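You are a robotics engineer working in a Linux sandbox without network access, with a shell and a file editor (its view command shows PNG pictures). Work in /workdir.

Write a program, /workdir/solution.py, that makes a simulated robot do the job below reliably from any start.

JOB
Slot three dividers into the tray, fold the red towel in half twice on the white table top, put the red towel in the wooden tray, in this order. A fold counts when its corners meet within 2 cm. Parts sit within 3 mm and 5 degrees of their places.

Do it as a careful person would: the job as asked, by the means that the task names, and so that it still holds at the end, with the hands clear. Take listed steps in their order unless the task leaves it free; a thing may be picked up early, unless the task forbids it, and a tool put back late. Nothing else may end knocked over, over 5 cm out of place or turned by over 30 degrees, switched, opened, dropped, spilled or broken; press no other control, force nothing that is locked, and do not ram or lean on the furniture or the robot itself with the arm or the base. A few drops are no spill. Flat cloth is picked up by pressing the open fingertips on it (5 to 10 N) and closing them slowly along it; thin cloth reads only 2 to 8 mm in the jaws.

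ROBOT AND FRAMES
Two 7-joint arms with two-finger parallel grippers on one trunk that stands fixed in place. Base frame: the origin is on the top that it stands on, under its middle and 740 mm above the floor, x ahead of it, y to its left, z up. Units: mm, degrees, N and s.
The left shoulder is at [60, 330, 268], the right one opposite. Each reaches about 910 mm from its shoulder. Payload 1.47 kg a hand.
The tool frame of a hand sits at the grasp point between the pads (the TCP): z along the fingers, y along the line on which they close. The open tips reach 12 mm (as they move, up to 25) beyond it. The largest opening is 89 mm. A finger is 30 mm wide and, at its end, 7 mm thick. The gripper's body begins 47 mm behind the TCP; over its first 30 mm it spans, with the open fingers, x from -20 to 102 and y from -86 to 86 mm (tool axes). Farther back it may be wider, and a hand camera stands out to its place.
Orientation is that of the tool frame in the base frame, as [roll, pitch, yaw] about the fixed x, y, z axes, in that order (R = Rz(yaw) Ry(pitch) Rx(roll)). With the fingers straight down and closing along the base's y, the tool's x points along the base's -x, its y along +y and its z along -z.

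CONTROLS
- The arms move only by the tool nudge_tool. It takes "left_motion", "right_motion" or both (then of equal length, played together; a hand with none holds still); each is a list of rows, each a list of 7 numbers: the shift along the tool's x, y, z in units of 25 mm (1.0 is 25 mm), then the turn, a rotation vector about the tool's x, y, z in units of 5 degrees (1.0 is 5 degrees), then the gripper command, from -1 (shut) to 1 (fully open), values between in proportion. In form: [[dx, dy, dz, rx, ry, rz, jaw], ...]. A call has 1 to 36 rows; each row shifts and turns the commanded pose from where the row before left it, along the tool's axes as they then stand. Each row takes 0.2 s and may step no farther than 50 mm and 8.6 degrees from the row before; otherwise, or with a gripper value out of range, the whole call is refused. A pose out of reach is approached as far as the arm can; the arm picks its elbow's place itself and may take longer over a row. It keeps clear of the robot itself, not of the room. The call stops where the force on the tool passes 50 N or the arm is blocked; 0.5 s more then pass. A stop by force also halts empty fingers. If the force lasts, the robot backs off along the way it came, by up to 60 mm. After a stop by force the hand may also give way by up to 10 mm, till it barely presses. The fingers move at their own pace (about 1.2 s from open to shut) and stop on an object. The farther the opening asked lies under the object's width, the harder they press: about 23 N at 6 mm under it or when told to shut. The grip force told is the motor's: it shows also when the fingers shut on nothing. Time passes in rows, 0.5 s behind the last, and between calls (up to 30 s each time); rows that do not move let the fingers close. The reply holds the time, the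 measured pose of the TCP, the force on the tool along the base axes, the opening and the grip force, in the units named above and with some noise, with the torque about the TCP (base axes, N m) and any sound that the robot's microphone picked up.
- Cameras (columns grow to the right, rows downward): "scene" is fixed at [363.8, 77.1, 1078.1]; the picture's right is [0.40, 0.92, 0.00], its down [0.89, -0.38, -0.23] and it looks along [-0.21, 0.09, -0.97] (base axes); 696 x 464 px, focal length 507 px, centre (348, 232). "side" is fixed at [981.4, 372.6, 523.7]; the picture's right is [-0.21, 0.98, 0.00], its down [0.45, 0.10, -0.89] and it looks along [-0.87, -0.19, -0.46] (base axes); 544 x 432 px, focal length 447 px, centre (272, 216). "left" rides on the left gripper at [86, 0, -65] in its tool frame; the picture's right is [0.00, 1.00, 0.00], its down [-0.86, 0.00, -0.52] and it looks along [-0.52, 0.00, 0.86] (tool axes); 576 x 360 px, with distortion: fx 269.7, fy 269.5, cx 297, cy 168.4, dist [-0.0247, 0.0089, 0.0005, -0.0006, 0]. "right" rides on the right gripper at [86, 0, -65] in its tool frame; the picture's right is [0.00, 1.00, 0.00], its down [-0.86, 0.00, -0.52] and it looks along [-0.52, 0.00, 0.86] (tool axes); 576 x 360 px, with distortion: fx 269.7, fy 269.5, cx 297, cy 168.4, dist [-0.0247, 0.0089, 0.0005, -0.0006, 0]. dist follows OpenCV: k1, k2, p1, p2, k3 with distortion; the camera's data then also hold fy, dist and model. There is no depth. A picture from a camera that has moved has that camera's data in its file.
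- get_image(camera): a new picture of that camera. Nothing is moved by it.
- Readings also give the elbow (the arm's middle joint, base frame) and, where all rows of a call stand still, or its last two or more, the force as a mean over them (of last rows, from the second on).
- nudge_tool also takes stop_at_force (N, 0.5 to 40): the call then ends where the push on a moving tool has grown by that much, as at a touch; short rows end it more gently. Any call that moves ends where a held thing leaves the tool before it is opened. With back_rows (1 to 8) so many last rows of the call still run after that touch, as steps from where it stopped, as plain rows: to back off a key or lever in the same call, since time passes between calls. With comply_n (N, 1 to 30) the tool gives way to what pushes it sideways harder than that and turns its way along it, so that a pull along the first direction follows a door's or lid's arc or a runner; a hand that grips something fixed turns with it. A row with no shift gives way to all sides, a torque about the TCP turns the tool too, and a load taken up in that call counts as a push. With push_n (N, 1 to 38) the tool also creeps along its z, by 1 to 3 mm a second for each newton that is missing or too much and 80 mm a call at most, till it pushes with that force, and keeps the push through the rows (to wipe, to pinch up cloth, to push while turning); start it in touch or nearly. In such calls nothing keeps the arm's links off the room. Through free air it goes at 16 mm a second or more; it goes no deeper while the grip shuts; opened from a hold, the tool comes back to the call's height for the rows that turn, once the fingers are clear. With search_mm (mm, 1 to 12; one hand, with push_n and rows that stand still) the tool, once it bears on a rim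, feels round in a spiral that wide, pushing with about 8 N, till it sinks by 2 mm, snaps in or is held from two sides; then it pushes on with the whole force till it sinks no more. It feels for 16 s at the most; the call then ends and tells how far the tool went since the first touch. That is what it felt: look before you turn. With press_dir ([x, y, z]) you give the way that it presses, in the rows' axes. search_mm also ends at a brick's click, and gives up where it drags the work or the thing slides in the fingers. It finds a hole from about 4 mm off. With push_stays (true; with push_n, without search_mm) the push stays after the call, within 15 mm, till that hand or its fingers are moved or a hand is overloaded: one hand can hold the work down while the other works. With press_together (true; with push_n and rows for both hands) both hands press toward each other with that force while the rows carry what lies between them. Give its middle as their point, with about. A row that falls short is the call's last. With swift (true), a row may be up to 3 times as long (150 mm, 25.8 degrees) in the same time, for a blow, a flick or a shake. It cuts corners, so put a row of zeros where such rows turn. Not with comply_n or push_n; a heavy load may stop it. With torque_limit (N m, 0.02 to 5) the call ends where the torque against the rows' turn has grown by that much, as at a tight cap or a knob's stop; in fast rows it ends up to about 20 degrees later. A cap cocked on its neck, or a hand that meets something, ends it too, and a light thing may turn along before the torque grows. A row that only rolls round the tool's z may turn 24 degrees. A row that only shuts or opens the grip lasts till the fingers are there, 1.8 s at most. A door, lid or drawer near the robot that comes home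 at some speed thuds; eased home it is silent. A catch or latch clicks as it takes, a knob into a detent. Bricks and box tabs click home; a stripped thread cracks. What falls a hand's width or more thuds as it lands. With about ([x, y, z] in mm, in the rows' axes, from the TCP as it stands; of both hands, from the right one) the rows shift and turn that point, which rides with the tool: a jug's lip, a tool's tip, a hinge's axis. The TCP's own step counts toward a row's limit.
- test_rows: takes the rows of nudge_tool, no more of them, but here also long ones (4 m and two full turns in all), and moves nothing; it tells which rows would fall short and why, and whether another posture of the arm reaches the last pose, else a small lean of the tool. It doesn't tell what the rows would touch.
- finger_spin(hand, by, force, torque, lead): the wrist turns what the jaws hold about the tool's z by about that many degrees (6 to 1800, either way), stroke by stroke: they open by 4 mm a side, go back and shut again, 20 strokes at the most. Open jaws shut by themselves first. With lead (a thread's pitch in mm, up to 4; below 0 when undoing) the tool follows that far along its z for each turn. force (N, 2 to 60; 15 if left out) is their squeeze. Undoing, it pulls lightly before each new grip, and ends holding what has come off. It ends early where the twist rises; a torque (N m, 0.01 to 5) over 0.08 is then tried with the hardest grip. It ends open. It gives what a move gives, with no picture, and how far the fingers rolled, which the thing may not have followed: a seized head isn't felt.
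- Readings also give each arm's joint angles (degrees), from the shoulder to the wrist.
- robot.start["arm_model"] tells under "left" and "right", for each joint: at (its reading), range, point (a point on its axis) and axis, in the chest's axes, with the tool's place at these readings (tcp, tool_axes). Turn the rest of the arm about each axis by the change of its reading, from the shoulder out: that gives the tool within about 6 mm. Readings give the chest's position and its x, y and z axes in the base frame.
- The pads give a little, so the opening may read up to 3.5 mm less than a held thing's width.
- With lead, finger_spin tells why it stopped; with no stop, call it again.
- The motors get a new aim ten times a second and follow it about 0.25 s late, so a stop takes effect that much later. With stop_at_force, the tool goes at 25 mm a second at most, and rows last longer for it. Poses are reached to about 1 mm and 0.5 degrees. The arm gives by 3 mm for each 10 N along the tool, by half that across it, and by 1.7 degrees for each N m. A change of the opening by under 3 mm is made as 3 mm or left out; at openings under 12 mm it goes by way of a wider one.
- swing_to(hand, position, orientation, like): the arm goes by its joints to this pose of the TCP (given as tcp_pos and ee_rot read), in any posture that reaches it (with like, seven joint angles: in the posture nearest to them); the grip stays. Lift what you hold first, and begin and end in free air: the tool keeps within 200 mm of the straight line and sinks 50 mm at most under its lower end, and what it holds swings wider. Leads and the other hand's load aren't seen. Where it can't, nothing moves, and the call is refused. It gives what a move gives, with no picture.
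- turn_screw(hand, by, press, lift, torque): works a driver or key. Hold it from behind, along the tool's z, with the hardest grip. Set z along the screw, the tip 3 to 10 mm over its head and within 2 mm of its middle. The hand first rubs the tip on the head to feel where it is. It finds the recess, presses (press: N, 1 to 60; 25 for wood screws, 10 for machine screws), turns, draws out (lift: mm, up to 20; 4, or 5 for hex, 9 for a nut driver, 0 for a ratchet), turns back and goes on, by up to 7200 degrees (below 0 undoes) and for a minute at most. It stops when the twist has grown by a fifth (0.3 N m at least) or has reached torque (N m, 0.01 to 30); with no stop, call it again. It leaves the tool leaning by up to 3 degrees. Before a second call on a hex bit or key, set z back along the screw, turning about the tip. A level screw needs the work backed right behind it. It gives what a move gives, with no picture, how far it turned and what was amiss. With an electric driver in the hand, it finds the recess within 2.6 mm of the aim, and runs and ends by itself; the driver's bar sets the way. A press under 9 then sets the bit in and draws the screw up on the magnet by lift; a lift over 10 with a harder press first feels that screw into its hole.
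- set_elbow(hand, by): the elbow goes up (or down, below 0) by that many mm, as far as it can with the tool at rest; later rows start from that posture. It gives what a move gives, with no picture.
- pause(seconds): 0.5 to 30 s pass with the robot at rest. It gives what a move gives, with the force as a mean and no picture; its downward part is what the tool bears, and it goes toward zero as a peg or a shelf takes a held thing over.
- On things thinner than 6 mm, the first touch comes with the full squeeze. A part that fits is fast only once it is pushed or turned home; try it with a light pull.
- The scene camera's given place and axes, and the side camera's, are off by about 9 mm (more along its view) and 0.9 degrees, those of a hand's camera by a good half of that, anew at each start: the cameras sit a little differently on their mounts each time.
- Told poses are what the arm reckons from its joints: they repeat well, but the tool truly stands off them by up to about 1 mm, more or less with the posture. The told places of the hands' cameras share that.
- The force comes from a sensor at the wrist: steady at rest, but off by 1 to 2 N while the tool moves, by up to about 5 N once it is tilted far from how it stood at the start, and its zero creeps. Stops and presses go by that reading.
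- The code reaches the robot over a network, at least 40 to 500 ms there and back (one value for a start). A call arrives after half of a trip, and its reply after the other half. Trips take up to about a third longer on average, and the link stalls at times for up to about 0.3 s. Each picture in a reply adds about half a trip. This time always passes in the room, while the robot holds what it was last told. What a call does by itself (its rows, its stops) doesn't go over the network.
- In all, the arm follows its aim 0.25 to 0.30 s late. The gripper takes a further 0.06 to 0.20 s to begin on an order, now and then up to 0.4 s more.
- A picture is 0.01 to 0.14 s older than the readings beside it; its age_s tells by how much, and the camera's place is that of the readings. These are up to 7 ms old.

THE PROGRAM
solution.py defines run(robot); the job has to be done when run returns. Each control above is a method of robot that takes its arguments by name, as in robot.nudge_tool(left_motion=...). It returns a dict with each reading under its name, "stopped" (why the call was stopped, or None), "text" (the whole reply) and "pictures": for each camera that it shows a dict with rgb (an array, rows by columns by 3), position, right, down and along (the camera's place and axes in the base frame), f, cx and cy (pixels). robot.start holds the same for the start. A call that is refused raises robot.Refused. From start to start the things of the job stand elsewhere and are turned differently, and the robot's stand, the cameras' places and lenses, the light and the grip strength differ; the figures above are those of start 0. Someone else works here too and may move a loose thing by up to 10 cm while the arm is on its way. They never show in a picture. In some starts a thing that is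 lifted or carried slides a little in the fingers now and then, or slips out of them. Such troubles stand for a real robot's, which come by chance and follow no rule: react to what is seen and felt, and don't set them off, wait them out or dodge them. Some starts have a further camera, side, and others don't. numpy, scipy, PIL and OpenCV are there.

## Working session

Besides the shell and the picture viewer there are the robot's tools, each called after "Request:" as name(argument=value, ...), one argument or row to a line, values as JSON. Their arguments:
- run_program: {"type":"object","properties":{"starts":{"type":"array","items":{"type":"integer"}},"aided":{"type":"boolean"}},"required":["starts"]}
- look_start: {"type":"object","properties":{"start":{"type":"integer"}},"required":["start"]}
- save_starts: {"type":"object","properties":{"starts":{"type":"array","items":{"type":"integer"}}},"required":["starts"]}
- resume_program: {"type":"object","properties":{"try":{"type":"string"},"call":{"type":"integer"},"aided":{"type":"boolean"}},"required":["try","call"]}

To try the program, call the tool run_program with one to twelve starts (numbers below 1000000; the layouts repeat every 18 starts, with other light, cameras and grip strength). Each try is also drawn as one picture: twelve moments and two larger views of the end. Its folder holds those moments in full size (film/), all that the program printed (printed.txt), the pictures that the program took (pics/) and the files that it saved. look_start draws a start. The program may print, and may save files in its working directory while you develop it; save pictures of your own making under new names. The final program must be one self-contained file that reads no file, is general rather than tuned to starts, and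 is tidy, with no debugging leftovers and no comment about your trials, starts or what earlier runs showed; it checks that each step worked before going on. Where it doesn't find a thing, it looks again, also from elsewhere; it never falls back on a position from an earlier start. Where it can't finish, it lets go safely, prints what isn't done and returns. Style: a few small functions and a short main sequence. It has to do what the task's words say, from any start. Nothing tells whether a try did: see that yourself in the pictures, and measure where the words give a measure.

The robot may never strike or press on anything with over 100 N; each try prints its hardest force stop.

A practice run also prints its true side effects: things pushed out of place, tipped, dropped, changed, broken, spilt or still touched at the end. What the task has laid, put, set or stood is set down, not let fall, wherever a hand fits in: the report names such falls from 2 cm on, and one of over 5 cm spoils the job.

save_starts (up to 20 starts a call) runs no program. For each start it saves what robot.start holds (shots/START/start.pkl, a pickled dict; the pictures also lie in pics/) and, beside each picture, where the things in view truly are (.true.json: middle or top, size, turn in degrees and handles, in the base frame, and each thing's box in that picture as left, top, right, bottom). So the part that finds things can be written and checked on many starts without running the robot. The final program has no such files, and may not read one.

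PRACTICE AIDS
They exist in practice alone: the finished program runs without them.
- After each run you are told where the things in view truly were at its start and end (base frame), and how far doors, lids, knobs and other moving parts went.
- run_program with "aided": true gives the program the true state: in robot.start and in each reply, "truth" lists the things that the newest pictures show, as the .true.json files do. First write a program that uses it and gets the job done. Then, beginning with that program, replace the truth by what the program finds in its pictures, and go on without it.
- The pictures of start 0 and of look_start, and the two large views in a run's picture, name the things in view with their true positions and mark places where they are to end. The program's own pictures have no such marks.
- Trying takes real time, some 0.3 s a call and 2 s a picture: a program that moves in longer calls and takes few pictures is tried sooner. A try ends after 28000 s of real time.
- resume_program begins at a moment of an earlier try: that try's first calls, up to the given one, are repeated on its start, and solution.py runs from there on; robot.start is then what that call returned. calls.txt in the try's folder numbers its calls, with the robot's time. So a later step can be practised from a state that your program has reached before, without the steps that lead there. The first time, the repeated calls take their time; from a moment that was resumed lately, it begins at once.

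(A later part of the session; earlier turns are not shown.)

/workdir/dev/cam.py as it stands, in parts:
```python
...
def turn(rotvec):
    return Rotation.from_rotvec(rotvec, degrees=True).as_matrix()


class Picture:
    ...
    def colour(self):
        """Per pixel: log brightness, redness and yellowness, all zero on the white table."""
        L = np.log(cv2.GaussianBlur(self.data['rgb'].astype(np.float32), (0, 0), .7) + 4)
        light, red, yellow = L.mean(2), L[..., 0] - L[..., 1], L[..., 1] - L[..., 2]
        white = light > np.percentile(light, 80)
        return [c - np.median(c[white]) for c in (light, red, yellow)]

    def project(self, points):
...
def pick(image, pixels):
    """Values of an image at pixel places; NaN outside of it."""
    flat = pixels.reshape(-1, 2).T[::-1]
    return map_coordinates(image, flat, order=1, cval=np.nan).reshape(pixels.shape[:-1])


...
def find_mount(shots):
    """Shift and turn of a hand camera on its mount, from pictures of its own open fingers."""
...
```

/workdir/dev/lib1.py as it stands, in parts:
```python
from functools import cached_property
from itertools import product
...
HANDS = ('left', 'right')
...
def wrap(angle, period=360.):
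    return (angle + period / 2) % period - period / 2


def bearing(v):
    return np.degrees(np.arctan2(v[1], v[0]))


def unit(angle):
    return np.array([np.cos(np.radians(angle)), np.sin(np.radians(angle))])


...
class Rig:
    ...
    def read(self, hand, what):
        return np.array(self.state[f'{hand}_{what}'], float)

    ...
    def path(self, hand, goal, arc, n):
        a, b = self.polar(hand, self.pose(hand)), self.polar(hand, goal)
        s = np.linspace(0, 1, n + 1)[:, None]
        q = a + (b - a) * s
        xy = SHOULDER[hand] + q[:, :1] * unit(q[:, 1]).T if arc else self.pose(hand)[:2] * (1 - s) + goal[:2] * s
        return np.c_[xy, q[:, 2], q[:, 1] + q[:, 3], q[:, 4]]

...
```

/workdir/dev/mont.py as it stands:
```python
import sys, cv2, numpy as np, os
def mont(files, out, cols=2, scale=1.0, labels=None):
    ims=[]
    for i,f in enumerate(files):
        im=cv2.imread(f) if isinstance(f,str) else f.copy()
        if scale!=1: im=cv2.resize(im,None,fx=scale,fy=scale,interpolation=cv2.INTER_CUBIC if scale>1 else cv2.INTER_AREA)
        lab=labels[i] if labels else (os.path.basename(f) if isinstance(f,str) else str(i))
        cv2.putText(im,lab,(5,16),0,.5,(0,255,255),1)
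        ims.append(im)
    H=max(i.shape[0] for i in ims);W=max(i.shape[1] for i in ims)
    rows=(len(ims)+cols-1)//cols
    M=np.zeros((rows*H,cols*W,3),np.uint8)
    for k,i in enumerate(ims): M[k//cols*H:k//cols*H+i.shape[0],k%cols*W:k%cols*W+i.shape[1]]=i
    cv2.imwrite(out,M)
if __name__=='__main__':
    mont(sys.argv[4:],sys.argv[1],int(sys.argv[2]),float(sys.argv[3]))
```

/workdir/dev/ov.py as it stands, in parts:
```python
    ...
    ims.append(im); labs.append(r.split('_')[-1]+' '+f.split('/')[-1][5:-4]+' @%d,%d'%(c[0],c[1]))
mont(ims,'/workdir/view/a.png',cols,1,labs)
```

```bash
cd /workdir; cat > dev/tv.py <<'E'


# ---------------------------------------------------------------- seeing the towel
LONG, SHORT, CHECK = 430., 320., 45.
MARGINS = ((40, 30), (40, 20), (30, 20), (30, 30))    # per corner: first stripe along its long and its short edge
Corner = namedtuple('Corner', 'point inward name hand flaw')


def lifted(xy, z):
    return np.concatenate([xy, np.full(np.shape(xy)[:-1] + (1,), z)], -1)


def grid(xs, ys):
    return np.stack(np.meshgrid(xs, ys, indexing='ij'), -1).astype(float)


def redness(pic, xy, z=2.):
    _, red, yellow = pic.colour
    return pick(red - yellow * .8, pic.project(lifted(xy, z)))


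def towel_outline(pic, z=2.):
    """The towel's outline on the table, a point every millimetre, or None."""
    xy = grid(np.arange(-50, 650, 1.), np.arange(-560, 560, 1.))
    mask = (redness(pic, xy, z) > .42).astype(np.uint8)
    mask = cv2.morphologyEx(mask, cv2.MORPH_OPEN, np.ones((3, 3)))
    mask = cv2.morphologyEx(mask, cv2.MORPH_CLOSE, cv2.getStructuringElement(cv2.MORPH_ELLIPSE, (23, 23)))
    contours = [c for c in cv2.findContours(mask, cv2.RETR_EXTERNAL, cv2.CHAIN_APPROX_NONE)[0] if cv2.contourArea(c) > 900]
    if not contours:
        return None
    contour = max(contours, key=cv2.contourArea)[:, 0]
    points = gaussian_filter1d(xy[contour[:, 1], contour[:, 0]], 1., axis=0, mode='wrap')
    way = np.r_[0, np.cumsum(np.linalg.norm(np.diff(points, axis=0), axis=1))]
    points = np.stack([np.interp(np.arange(way[-1]), way, c) for c in points.T], 1)
    return points[::int(np.sign(cv2.contourArea(points.astype(np.float32), True)))]


def tips(outline, arm=20):
    """Indices of the outline's sharp convex points."""
    behind, ahead = np.roll(outline, arm, 0) - outline, np.roll(outline, -arm, 0) - outline
    angle = (bearing(behind.T) - bearing(ahead.T)) % 360
    return np.flatnonzero((angle == minimum_filter1d(angle, arm + 5, mode='wrap')) & (angle < 125))


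def first_stripe(pic, point, way, inside):
    """How far from a corner the first stripe crosses an edge, and how badly the plaid fits there."""
    s = np.arange(7, 62.)
    red = redness(pic, point + s[:, None, None] * way + np.arange(5, 11.)[:, None] * inside).mean(1)
    red = np.nan_to_num(red / max(.5, np.percentile(red, 80)))
    places = np.arange(10, 55, .5)
    plaid = .25 + .75 * np.clip((np.abs(wrap(s - places[:, None], CHECK)) - 5.2) / 4 + .5, 0, 1)
    errors = np.sqrt(np.mean((plaid - red) ** 2, axis=1))
    return places[errors.argmin()], errors.min()


def corners(pic, outline, debug=None):
    """Each tip of the outline as a corner of the towel; `flaw` is under 1 for a true corner that lies flat."""
    found = []
    for i in tips(outline):
        sides = [outline[(i + way * np.arange(5, 56)) % len(outline)] for way in (1, -1)]
        ways = [np.linalg.svd(side - side.mean(0))[2][0] for side in sides]
        ways = [way * np.sign(way @ (side[-1] - side[0])) for way, side in zip(ways, sides)]
        angle = wrap(bearing(ways[1]) - bearing(ways[0]))
        if not 55 < angle < 125:
            continue
        point = sides[0].mean(0) + ways[0] * np.linalg.solve(np.c_[ways[0], -ways[1]], sides[1].mean(0) - sides[0].mean(0))[0]
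        bend = max(np.std((side - point) @ unit(bearing(way) + 90)) for way, side in zip(ways, sides))
        gap = np.linalg.norm(outline - point, axis=1).min()
        (right, e1), (left, e2) = first_stripe(pic, point, *ways), first_stripe(pic, point, *ways[::-1])
        off, name, hand = min((np.hypot(right - margins[::way][0], left - margins[::way][1]), name, hand)
                              for name, margins in enumerate(MARGINS) for way, hand in ((1, 'right'), (-1, 'left')))
        flaw = max(abs(angle - 90) / 14, bend / 1.5, gap / 5, max(e1, e2) / .17, off / 4.5)
        found.append(Corner(point, bearing(ways[0] + ways[1]), name, hand if name != 3 else None, flaw))
        if debug is not None: debug.append([angle, bend, gap, right, left, e1, e2, off])
    return sorted(found, key=lambda corner: corner.flaw) if debug is None else found
E
sed -i 's/^from functools import cached_property/from collections import namedtuple\nfrom functools import cached_property/' dev/lib1.py
cat > dev/base.py <<'E'
import sys,pickle,glob,time,os
sys.path.insert(0,'/workdir/dev')
exec(''.join(open(f'/workdir/dev/{n}.py').read() for n in ('lib1','cam','tv')))
from mont import mont
np.set_printoptions(precision=1,suppress=True,linewidth=200)
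_M={}
def mount_of(st,h):
    if (st,h) not in _M: _M[st,h]=find_mount([pickle.load(open(f'/workdir/shots/{st}/start.pkl','rb'))['pictures'][h]])[0]
    return _M[st,h]
def load(f):
    S=pickle.load(open(f,'rb')); h=list(S['pictures'])[0]; p=S['pictures'][h]
    if h not in HANDS: return S,Picture({'dist':np.zeros(5),'fy':p['f'],**p},np.array(p['position']),np.array([p['right'],p['down'],p['along']]))
    if 'place' in S: return S,Picture(p,*S['place'])
    m=mount_of(int(f.split('/')[-2].split('start')[1]),h)
    R=np.array([p['right'],p['down'],p['along']]).T@LENS_AXES
    tcp=np.array(S[h+'_tcp_pos']) if h+'_tcp_pos' in S else p['position']-R@LENS_AT
    return S,Picture(p,tcp+R@(LENS_AT+m[:3]),LENS_AXES@turn(m[3:]).T@R.T)
def own(S):
    T=[t for t in S.get('truth',[]) if t['name']=='red towel']
    return np.array(T[0]['own_corners']) if T else None
def ortho(pic,c,S,res=1.,z=2.,ang=0):
    s=np.arange(-S/2,S/2,res); g=grid(s,s)@turn([0,0,ang])[:2,:2].T
    uv=pic.project(lifted(g+c[:2],z)).astype(np.float32); rgb=pic.data['rgb']
    return np.clip(cv2.remap(np.ascontiguousarray(rgb[:,:,::-1]),uv[...,0],uv[...,1],cv2.INTER_LINEAR)*(210/np.percentile(rgb,90)),0,255).astype(np.uint8)
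def files(runs,pats):
    return [f for r in runs.split(',') for d in sorted(glob.glob('/workdir/runs/'+r)) for f in sorted(glob.glob(d+'/snap_*')) if any(p in f.split('/')[-1] for p in pats.split(','))]
E
cat > dev/tc.py <<'E'
exec(open('/workdir/dev/base.py').read())
rows=[]
for f in files(sys.argv[1],sys.argv[2]):
    S,pic=load(f); C=own(S); o=towel_outline(pic)
    if C is None or o is None: continue
    D=[]
    for c,d in zip(corners(pic,o,D),D):
        P=pic.hit(pic.project(C),2)[:,:2]
        j=np.linalg.norm(P-c.point,axis=1).argmin(); e=np.linalg.norm(P[j]-c.point)
        if e<7 or c.flaw<1.5: rows.append((c.flaw,f,c,j,e,C[j,2],d,ortho(pic,c.point+25*unit(c.inward),130,.8,2,c.inward)))
rows.sort(key=lambda r:r[0]); ims=[];labs=[]
for i,(fl,f,c,j,e,z,d,im) in enumerate(rows):
    print(i,f[14:].replace('snap_','')[:-4],f'flaw {fl:.2f} name {c.name} {c.hand} | true {j} e {e:.0f} z {z:.0f}',np.round(d,2).tolist()); ims.append(im); labs.append(f'{i} {fl:.1f} e{e:.0f}')
mont(ims,'/workdir/view/a.png',11,1,labs)
E
time python3 dev/tc.py '006_*,01[0-8]_*' 'towel,heap,laid,end,flat,away,hover,pressed'
```

```text
0 012_start16/006_left_end flaw 0.57 name 3 None | true 3 e 80 z 22 [87.13, 0.86, 2.26, 30.5, 31.5, 0.05, 0.07, 1.58]
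1 010_start4/003_left_laid0 flaw 0.69 name 3 None | true 3 e 5 z 1 [93.21, 1.03, 0.52, 28.0, 29.0, 0.06, 0.04, 2.24]
2 016_start16/007_left_hover flaw 0.72 name 3 None | true 3 e 5 z 14 [91.2, 1.09, 0.93, 30.0, 28.0, 0.04, 0.04, 2.0]
3 016_start16/007_left_hover flaw 0.75 name 2 right | true 2 e 3 z 1 [92.88, 0.88, 0.86, 27.0, 18.5, 0.06, 0.05, 3.35]
4 016_start16/014_left_pressed flaw 0.78 name 2 right | true 2 e 4 z 1 [92.24, 1.16, 0.76, 27.5, 18.5, 0.06, 0.05, 2.92]
5 010_start12/005_right_laid1 flaw 0.79 name 1 right | true 1 e 4 z 1 [90.87, 1.08, 1.1, 43.5, 19.5, 0.08, 0.1, 3.54]
6 012_start6/003_left_laid0 flaw 0.79 name 0 right | true 0 e 52 z 1 [94.24, 1.07, 0.23, 37.0, 28.5, 0.13, 0.12, 3.35]
7 018_start16/013_left_away flaw 0.80 name 2 right | true 2 e 143 z 11 [97.17, 0.67, 0.66, 30.0, 19.5, 0.04, 0.14, 0.5]
8 012_start16/006_left_end flaw 0.84 name 0 right | true 0 e 4 z 1 [90.16, 1.26, 2.45, 37.5, 29.5, 0.06, 0.05, 2.55]
9 015_start16/010_right_flat flaw 0.85 name 2 right | true 2 e 6 z 1 [92.99, 0.84, 1.01, 26.5, 18.5, 0.06, 0.06, 3.81]
10 012_start16/001_left_heap flaw 0.90 name 3 None | true 3 e 5 z 1 [84.39, 1.1, 1.89, 26.0, 29.5, 0.13, 0.05, 4.03]
11 012_start12/001_left_heap flaw 0.92 name 2 left | true 3 e 7 z 1 [87.4, 0.95, 0.9, 20.5, 26.5, 0.16, 0.08, 3.54]
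12 010_start12/001_left_heap flaw 0.93 name 2 left | true 3 e 7 z 1 [87.69, 0.98, 0.46, 20.5, 26.5, 0.16, 0.09, 3.54]
13 006_start16/003_left_towel flaw 1.00 name 3 None | true 3 e 5 z 1 [83.87, 0.81, 2.09, 25.5, 30.0, 0.17, 0.05, 4.5]
14 010_start1/001_left_heap flaw 1.00 name 0 right | true 2 e 15 z 1 [76.06, 1.29, 4.96, 35.5, 30.0, 0.05, 0.09, 4.5]
15 012_start1/001_left_heap flaw 1.00 name 0 right | true 2 e 15 z 1 [76.59, 1.31, 4.66, 35.5, 30.0, 0.06, 0.1, 4.5]
16 012_start12/003_left_laid0 flaw 1.02 name 1 left | true 1 e 41 z 4 [75.7, 1.13, 3.59, 22.0, 43.5, 0.06, 0.09, 4.03]
17 006_start8/003_right_towel flaw 1.03 name 3 None | true 2 e 24 z 1 [75.59, 0.96, 2.63, 34.0, 31.0, 0.05, 0.09, 4.12]
18 015_start16/009_left_flat flaw 1.03 name 2 right | true 2 e 44 z 1 [104.48, 1.0, 1.02, 31.5, 20.0, 0.04, 0.05, 1.5]
19 010_start1/001_left_heap flaw 1.04 name 2 left | true 3 e 6 z 1 [90.23, 1.28, 1.18, 21.0, 28.5, 0.18, 0.08, 1.8]
20 012_start1/001_left_heap flaw 1.04 name 2 left | true 3 e 6 z 1 [90.22, 1.16, 1.21, 21.0, 28.5, 0.18, 0.08, 1.8]
21 016_start16/014_left_pressed flaw 1.05 name 3 None | true 3 e 3 z 15 [91.45, 0.85, 1.39, 31.5, 25.5, 0.06, 0.04, 4.74]
22 010_start12/005_right_laid1 flaw 1.06 name 3 None | true 0 e 136 z 5 [102.49, 1.59, 0.57, 33.0, 28.5, 0.03, 0.06, 3.35]
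23 006_start1/003_left_towel flaw 1.09 name 0 right | true 2 e 18 z 1 [74.81, 1.03, 5.04, 36.5, 30.0, 0.04, 0.1, 3.5]
24 006_start1/003_left_towel flaw 1.09 name 2 left | true 3 e 7 z 1 [86.69, 1.06, 1.76, 21.0, 29.0, 0.19, 0.06, 1.41]
25 010_start4/005_right_laid1 flaw 1.10 name 1 left | true 1 e 48 z 1 [92.07, 1.65, 1.63, 17.0, 37.5, 0.11, 0.14, 3.91]
26 012_start16/006_left_end flaw 1.11 name 0 right | true 3 e 103 z 22 [102.97, 1.67, 3.7, 39.0, 32.5, 0.15, 0.05, 2.69]
27 010_start12/003_left_laid0 flaw 1.14 name 3 None | true 2 e 25 z 1 [96.12, 1.08, 5.72, 28.0, 27.5, 0.12, 0.03, 3.2]
28 012_start6/006_left_end flaw 1.15 name 2 left | true 1 e 6 z 4 [96.08, 1.72, 0.31, 15.5, 28.5, 0.18, 0.16, 4.74]
29 010_start12/003_left_laid0 flaw 1.20 name 3 None | true 3 e 5 z 1 [87.11, 0.93, 1.18, 25.5, 27.0, 0.04, 0.05, 5.41]
30 010_start17/005_left_laid1 flaw 1.20 name 2 right | true 2 e 3 z 1 [79.35, 1.39, 1.2, 25.5, 17.0, 0.09, 0.12, 5.41]
31 012_start12/001_left_heap flaw 1.21 name 3 None | true 2 e 21 z 1 [92.02, 1.25, 5.16, 26.0, 26.5, 0.2, 0.05, 5.32]
32 010_start12/001_left_heap flaw 1.23 name 3 None | true 2 e 21 z 1 [92.16, 1.29, 5.31, 26.0, 26.5, 0.21, 0.06, 5.32]
33 010_start12/007_left_diaglaid flaw 1.24 name 1 right | true 1 e 2 z 1 [100.96, 1.07, 0.32, 35.0, 17.5, 0.07, 0.12, 5.59]
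34 012_start3/001_right_heap flaw 1.27 name 3 None | true 2 e 32 z 1 [72.87, 1.12, 5.68, 31.5, 30.5, 0.22, 0.1, 1.58]
35 006_start10/003_right_towel flaw 1.27 name 3 None | true 2 e 21 z 1 [72.23, 1.35, 3.48, 34.5, 30.5, 0.05, 0.06, 4.53]
36 012_start4/003_left_laid0 flaw 1.29 name 1 left | true 1 e 8 z 4 [98.41, 1.93, 0.58, 20.5, 36.0, 0.18, 0.2, 4.03]
37 006_start3/003_right_towel flaw 1.33 name 3 None | true 2 e 32 z 1 [74.76, 1.19, 6.65, 32.0, 31.0, 0.21, 0.06, 2.24]
38 012_start3/003_right_laid0 flaw 1.33 name 3 None | true 2 e 28 z 1 [71.5, 2.0, 5.61, 29.0, 30.0, 0.23, 0.07, 1.0]
39 006_start2/003_left_towel flaw 1.34 name 3 None | true 2 e 27 z 1 [71.43, 1.14, 4.1, 26.0, 25.5, 0.09, 0.09, 6.02]
40 012_start16/003_left_laid0 flaw 1.35 name 2 right | true 2 e 4 z 1 [92.2, 1.14, 0.94, 27.0, 15.5, 0.06, 0.23, 5.41]
41 006_start9/003_right_towel flaw 1.40 name 0 left | true 3 e 44 z 1 [78.21, 2.09, 4.74, 32.5, 45.5, 0.21, 0.22, 6.04]
42 010_start17/001_right_heap flaw 1.40 name 3 None | true 2 e 31 z 1 [70.38, 1.19, 5.18, 28.0, 30.0, 0.08, 0.07, 2.0]
43 010_start17/007_right_diaglaid flaw 1.41 name 2 right | true 2 e 1 z 1 [87.28, 1.68, 2.67, 25.5, 15.5, 0.08, 0.13, 6.36]
44 018_start16/014_right_away flaw 1.42 name 3 None | true 3 e 71 z 22 [109.41, 2.13, 0.55, 25.5, 29.0, 0.1, 0.14, 4.61]
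45 006_start17/003_right_towel flaw 1.44 name 3 None | true 2 e 33 z 1 [69.84, 0.96, 5.9, 29.0, 31.0, 0.05, 0.06, 1.41]
46 012_start6/006_left_end flaw 1.46 name 1 right | true 2 e 9 z 1 [110.45, 1.09, 0.65, 43.5, 19.0, 0.1, 0.17, 3.64]
47 012_start6/006_left_end flaw 1.50 name 0 left | true 0 e 4 z 9 [98.55, 2.24, 0.31, 31.0, 36.0, 0.09, 0.19, 4.12]
48 010_start13/001_right_heap flaw 1.58 name 2 left | true 3 e 6 z 1 [84.66, 1.72, 0.49, 15.5, 24.5, 0.11, 0.13, 7.11]
49 012_start13/001_right_heap flaw 1.58 name 2 left | true 3 e 6 z 1 [84.66, 1.72, 0.49, 15.5, 24.5, 0.11, 0.13, 7.11]
50 006_start6/003_left_towel flaw 1.80 name 1 right | true 1 e 6 z 3 [110.79, 2.15, 3.79, 47.5, 17.0, 0.22, 0.26, 8.08]
51 012_start12/007_left_laid2 flaw 1.85 name 1 left | true 1 e 5 z 2 [80.15, 1.93, 2.2, 18.5, 38.5, 0.31, 0.27, 2.12]
52 006_start13/003_right_towel flaw 1.97 name 1 right | true 1 e 3 z 1 [117.23, 2.96, 1.51, 45.0, 14.5, 0.07, 0.25, 7.43]
53 012_start12/005_right_laid1 flaw 2.08 name 3 None | true 3 e 5 z 20 [93.93, 1.02, 1.22, 26.5, 27.0, 0.35, 0.09, 4.61]
54 010_start13/005_right_laid1 flaw 2.09 name 0 right | true 0 e 6 z 3 [95.24, 3.13, 0.39, 35.5, 29.5, 0.32, 0.04, 4.53]
55 012_start12/003_left_laid0 flaw 2.22 name 0 left | true 2 e 2 z 6 [77.53, 1.76, 2.26, 30.0, 45.5, 0.08, 0.38, 5.5]
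56 018_start16/014_right_away flaw 2.34 name 2 right | true 2 e 3 z 11 [79.89, 0.8, 0.98, 21.0, 14.5, 0.11, 0.27, 10.55]
57 012_start3/003_right_laid0 flaw 2.58 name 1 right | true 1 e 2 z 1 [66.89, 1.4, 5.51, 37.0, 21.0, 0.44, 0.08, 3.16]
58 010_start6/005_right_laid1 flaw 3.91 name 1 right | true 1 e 6 z 1 [111.99, 5.87, 0.38, 47.0, 22.5, 0.21, 0.41, 7.43]
59 012_start12/005_right_laid1 flaw 3.98 name 0 left | true 1 e 7 z 94 [60.28, 2.99, 6.91, 46.0, 48.0, 0.23, 0.38, 17.89]
real	0m8.608s
user	0m7.816s
sys	0m0.905s
```

View /workdir/view/a.png

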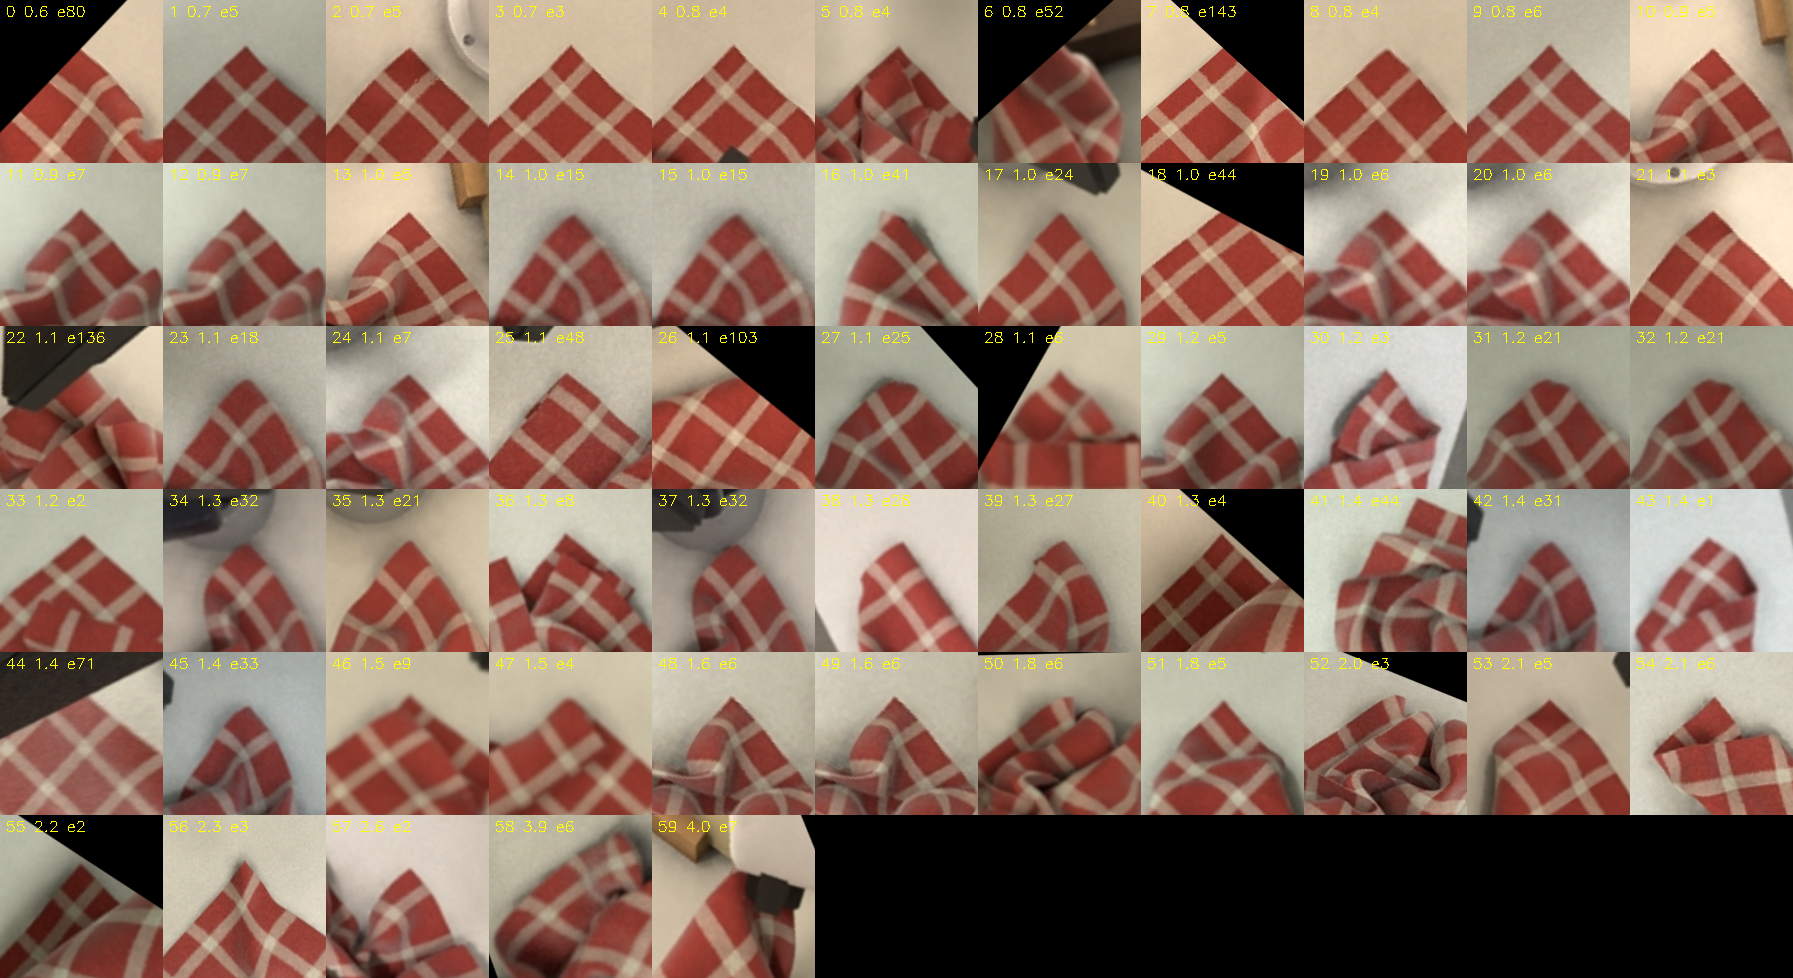

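```bash
cd /workdir; python3 - <<'E'
s=open('dev/tv.py').read()
s=s[:s.index('def first_stripe')]+'''def straight_edge(pic, side, inner):
    """Line through the red stretches of a piece of outline: a point, its direction, and the scatter about it."""
    keep = np.ones(len(side), bool)
    for _ in range(2):
        middle = side[keep].mean(0)
        way = np.linalg.svd(side[keep] - middle)[2][0]
        way *= np.sign(way @ (side[-1] - side[0]))
        inward = unit(bearing(way) + 90 * inner)
        scatter = np.std((side[keep] - middle) @ inward)
        keep = minimum_filter1d(np.nan_to_num(redness(pic, side + 3 * inward)), 7) > .5
        if keep.sum() < 12:
            return middle, way, np.inf
    return middle, way, scatter


def plaid(s, first):
    """Redness, 0.25 to 1, at distance s from an edge whose first stripe lies at `first`."""
    return .25 + .75 * np.clip((np.abs(wrap(s - first, CHECK)) - 5.2) / 4 + .5, 0, 1)


def corners(pic, outline, debug=None):
    """Each tip of the outline as a corner of the towel; `flaw` is under 1 for a true corner that lies flat."""
    found, s, places = [], np.arange(4, 54.), np.arange(12, 50, .5)
    for i in tips(outline):
        sides = [outline[(i + way * np.arange(3, 58)) % len(outline)] for way in (1, -1)]
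        middles, ways, scatters = zip(straight_edge(pic, sides[0], 1), straight_edge(pic, sides[1], -1))
        ways, angle = np.array(ways), wrap(bearing(ways[1]) - bearing(ways[0]))
        if not 55 < angle < 125:
            continue
        point = middles[0] + ways[0] * np.linalg.solve(ways.T * [1, -1], middles[1] - middles[0])[0]
        beside = point + np.r_[np.c_[s - 10, 0 * s - 7], np.c_[0 * s - 7, s - 10]] @ ways
        patch = redness(pic, point + grid(s, s) @ ways)
        if not np.all(pick(pic.colour[0], pic.project(lifted(beside, 2.))) > -1) or np.isnan(patch).any():
            continue
        patch /= max(.5, np.percentile(patch, 85))
        firsts = [places[np.sum((plaid(s, places[:, None]) - side[:, :8].mean(1)) ** 2, 1).argmin()] for side in (patch, patch.T)]
        error = np.sqrt(np.mean((patch - np.outer(plaid(s, firsts[0]), plaid(s, firsts[1]))) ** 2))
        off, name, hand = min((np.linalg.norm(np.subtract(firsts, margins[::way])), name, hand)
                              for name, margins in enumerate(MARGINS) for way, hand in ((1, 'right'), (-1, 'left')))
        gap = np.linalg.norm(outline - point, axis=1).min()
        flaw = max(abs(angle - 90) / 10, max(scatters) / 1.3, gap / 5, error / .2, off / 4.5)
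        found.append(Corner(point, bearing(ways.sum(0)), name, hand if name != 3 else None, flaw))
        if debug is not None: debug.append([angle, max(scatters), gap, *firsts, error, off])
    return sorted(found, key=lambda corner: corner.flaw) if debug is None else found
'''
open('dev/tv.py','w').write(s)
E
python3 dev/tc.py '006_*,01[0-8]_*' 'towel,heap,laid,end,flat,away,hover,pressed' | head -44
```

```text
0 010_start4/003_left_laid0 flaw 0.40 name 3 None | true 3 e 4 z 1 [92.99, 0.47, 0.79, 28.5, 29.0, 0.08, 1.8]
1 016_start16/007_left_hover flaw 0.46 name 2 right | true 2 e 2 z 1 [90.77, 0.18, 0.95, 28.0, 19.5, 0.08, 2.06]
2 016_start16/014_left_pressed flaw 0.46 name 2 right | true 2 e 2 z 1 [90.29, 0.17, 0.84, 28.0, 19.5, 0.08, 2.06]
3 016_start16/007_left_hover flaw 0.49 name 3 None | true 3 e 4 z 14 [90.76, 0.25, 1.47, 31.0, 28.5, 0.1, 1.8]
4 015_start16/010_right_flat flaw 0.50 name 2 right | true 2 e 4 z 1 [90.79, 0.23, 0.54, 28.0, 19.0, 0.09, 2.24]
5 012_start16/006_left_end flaw 0.54 name 0 right | true 0 e 3 z 1 [91.29, 0.43, 2.72, 38.5, 29.5, 0.09, 1.58]
6 010_start4/005_right_laid1 flaw 0.87 name 1 left | true 1 e 48 z 1 [88.05, 1.13, 3.46, 17.0, 40.5, 0.14, 3.04]
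7 010_start12/007_left_diaglaid flaw 1.03 name 1 right | true 1 e 1 z 1 [100.27, 0.23, 1.35, 36.5, 18.5, 0.14, 3.81]
8 010_start12/003_left_laid0 flaw 1.10 name 3 None | true 3 e 4 z 1 [86.35, 0.31, 2.07, 26.0, 28.0, 0.22, 4.47]
9 012_start6/006_left_end flaw 1.14 name 0 left | true 0 e 3 z 9 [98.19, 1.11, 0.97, 30.5, 38.0, 0.23, 2.06]
10 016_start16/014_left_pressed flaw 1.14 name 3 None | true 3 e 3 z 15 [91.24, 0.53, 1.85, 32.5, 25.5, 0.21, 5.15]
11 012_start16/001_left_heap flaw 1.24 name 3 None | true 3 e 5 z 1 [84.18, 0.62, 2.33, 27.0, 30.0, 0.25, 3.0]
12 012_start1/001_left_heap flaw 1.27 name 0 right | true 2 e 16 z 1 [77.29, 0.9, 5.2, 36.5, 30.0, 0.18, 3.5]
13 010_start1/001_left_heap flaw 1.29 name 0 right | true 2 e 16 z 1 [77.07, 1.01, 5.3, 36.5, 30.0, 0.18, 3.5]
14 012_start12/003_left_laid0 flaw 1.30 name 1 left | true 1 e 40 z 4 [77.14, 0.89, 3.97, 22.0, 44.0, 0.26, 4.47]
15 012_start6/006_left_end flaw 1.34 name 3 None | true 2 e 134 z 1 [85.08, 1.47, 1.63, 26.0, 25.5, 0.23, 6.02]
16 006_start8/003_right_towel flaw 1.34 name 3 None | true 2 e 25 z 1 [76.57, 0.44, 3.01, 34.5, 31.0, 0.15, 4.61]
17 010_start12/001_left_heap flaw 1.37 name 2 left | true 3 e 5 z 1 [86.29, 0.38, 1.33, 22.5, 27.5, 0.27, 3.54]
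18 012_start12/001_left_heap flaw 1.38 name 2 left | true 3 e 5 z 1 [85.97, 0.33, 2.14, 22.5, 27.5, 0.28, 3.54]
19 006_start16/003_left_towel flaw 1.39 name 3 None | true 3 e 5 z 1 [83.45, 0.65, 2.35, 26.0, 30.0, 0.28, 4.0]
20 010_start12/001_left_heap flaw 1.40 name 3 None | true 2 e 21 z 1 [92.09, 1.35, 5.85, 26.0, 27.0, 0.28, 5.0]
21 006_start1/003_left_towel flaw 1.40 name 0 right | true 2 e 18 z 1 [75.95, 0.95, 5.12, 37.0, 30.0, 0.15, 3.0]
22 012_start12/001_left_heap flaw 1.45 name 3 None | true 2 e 20 z 1 [92.61, 1.37, 5.05, 25.5, 27.5, 0.29, 5.15]
23 010_start17/005_left_laid1 flaw 1.47 name 2 right | true 2 e 1 z 1 [76.42, 0.88, 1.33, 27.5, 18.0, 0.29, 3.2]
24 010_start12/003_left_laid0 flaw 1.49 name 3 None | true 2 e 24 z 1 [96.34, 1.41, 5.5, 27.5, 27.5, 0.3, 3.54]
25 012_start12/005_right_laid1 flaw 1.51 name 3 None | true 3 e 4 z 20 [92.89, 0.53, 1.73, 27.0, 27.0, 0.3, 4.24]
26 012_start3/003_right_laid0 flaw 1.56 name 1 right | true 1 e 2 z 1 [77.64, 0.98, 3.33, 36.5, 19.5, 0.31, 3.54]
27 006_start4/003_left_towel flaw 1.58 name 2 left | true 3 e 5 z 1 [99.09, 0.49, 0.42, 22.5, 29.5, 0.32, 2.55]
28 010_start17/007_right_diaglaid flaw 1.61 name 2 right | true 2 e 1 z 1 [84.01, 1.95, 4.45, 26.5, 18.0, 0.32, 4.03]
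29 010_start1/001_left_heap flaw 1.63 name 2 left | true 3 e 5 z 1 [90.04, 0.44, 2.13, 21.5, 29.0, 0.33, 1.8]
30 012_start1/001_left_heap flaw 1.63 name 2 left | true 3 e 5 z 1 [90.04, 0.29, 2.14, 21.5, 29.0, 0.33, 1.8]
31 006_start1/003_left_towel flaw 1.78 name 2 left | true 3 e 6 z 1 [86.98, 0.33, 2.55, 21.0, 29.5, 0.36, 1.12]
32 012_start4/003_left_laid0 flaw 1.78 name 1 left | true 1 e 4 z 4 [89.74, 0.8, 1.39, 20.5, 39.0, 0.36, 1.12]
33 012_start1/003_left_laid0 flaw 1.81 name 0 right | true 0 e 5 z 3 [83.36, 0.4, 2.47, 44.5, 30.0, 0.36, 4.5]
34 018_start16/014_right_away flaw 1.84 name 2 right | true 2 e 2 z 11 [76.73, 0.59, 0.61, 22.5, 16.5, 0.28, 8.28]
35 010_start13/001_right_heap flaw 1.90 name 2 left | true 3 e 4 z 1 [81.22, 0.88, 2.17, 17.5, 26.5, 0.38, 4.3]
36 012_start13/001_right_heap flaw 1.90 name 2 left | true 3 e 4 z 1 [81.22, 0.88, 2.17, 17.5, 26.5, 0.38, 4.3]
37 012_start12/007_left_laid2 flaw 1.93 name 1 left | true 1 e 6 z 2 [88.86, 0.23, 1.13, 19.5, 37.5, 0.39, 2.55]
38 010_start12/005_right_laid1 flaw 2.01 name 1 right | true 1 e 3 z 1 [90.06, 0.88, 1.82, 43.5, 20.0, 0.4, 3.5]
39 006_start13/003_right_towel flaw 2.03 name 2 left | true 3 e 3 z 1 [79.81, 0.25, 4.55, 18.5, 26.5, 0.41, 3.81]
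40 006_start13/003_right_towel flaw 2.13 name 1 right | true 1 e 4 z 1 [102.74, 0.15, 5.66, 48.0, 16.5, 0.43, 8.73]
41 010_start6/001_left_heap flaw 2.14 name 1 right | true 1 e 6 z 3 [92.81, 0.62, 9.65, 49.5, 18.5, 0.39, 9.62]
42 010_start13/005_right_laid1 flaw 2.29 name 0 right | true 0 e 5 z 3 [98.02, 2.97, 0.12, 36.5, 30.5, 0.34, 3.54]
43 006_start10/003_right_towel flaw 2.34 name 2 left | true 1 e 5 z 23 [106.35, 1.92, 0.7, 21.0, 21.0, 0.47, 9.06]
```

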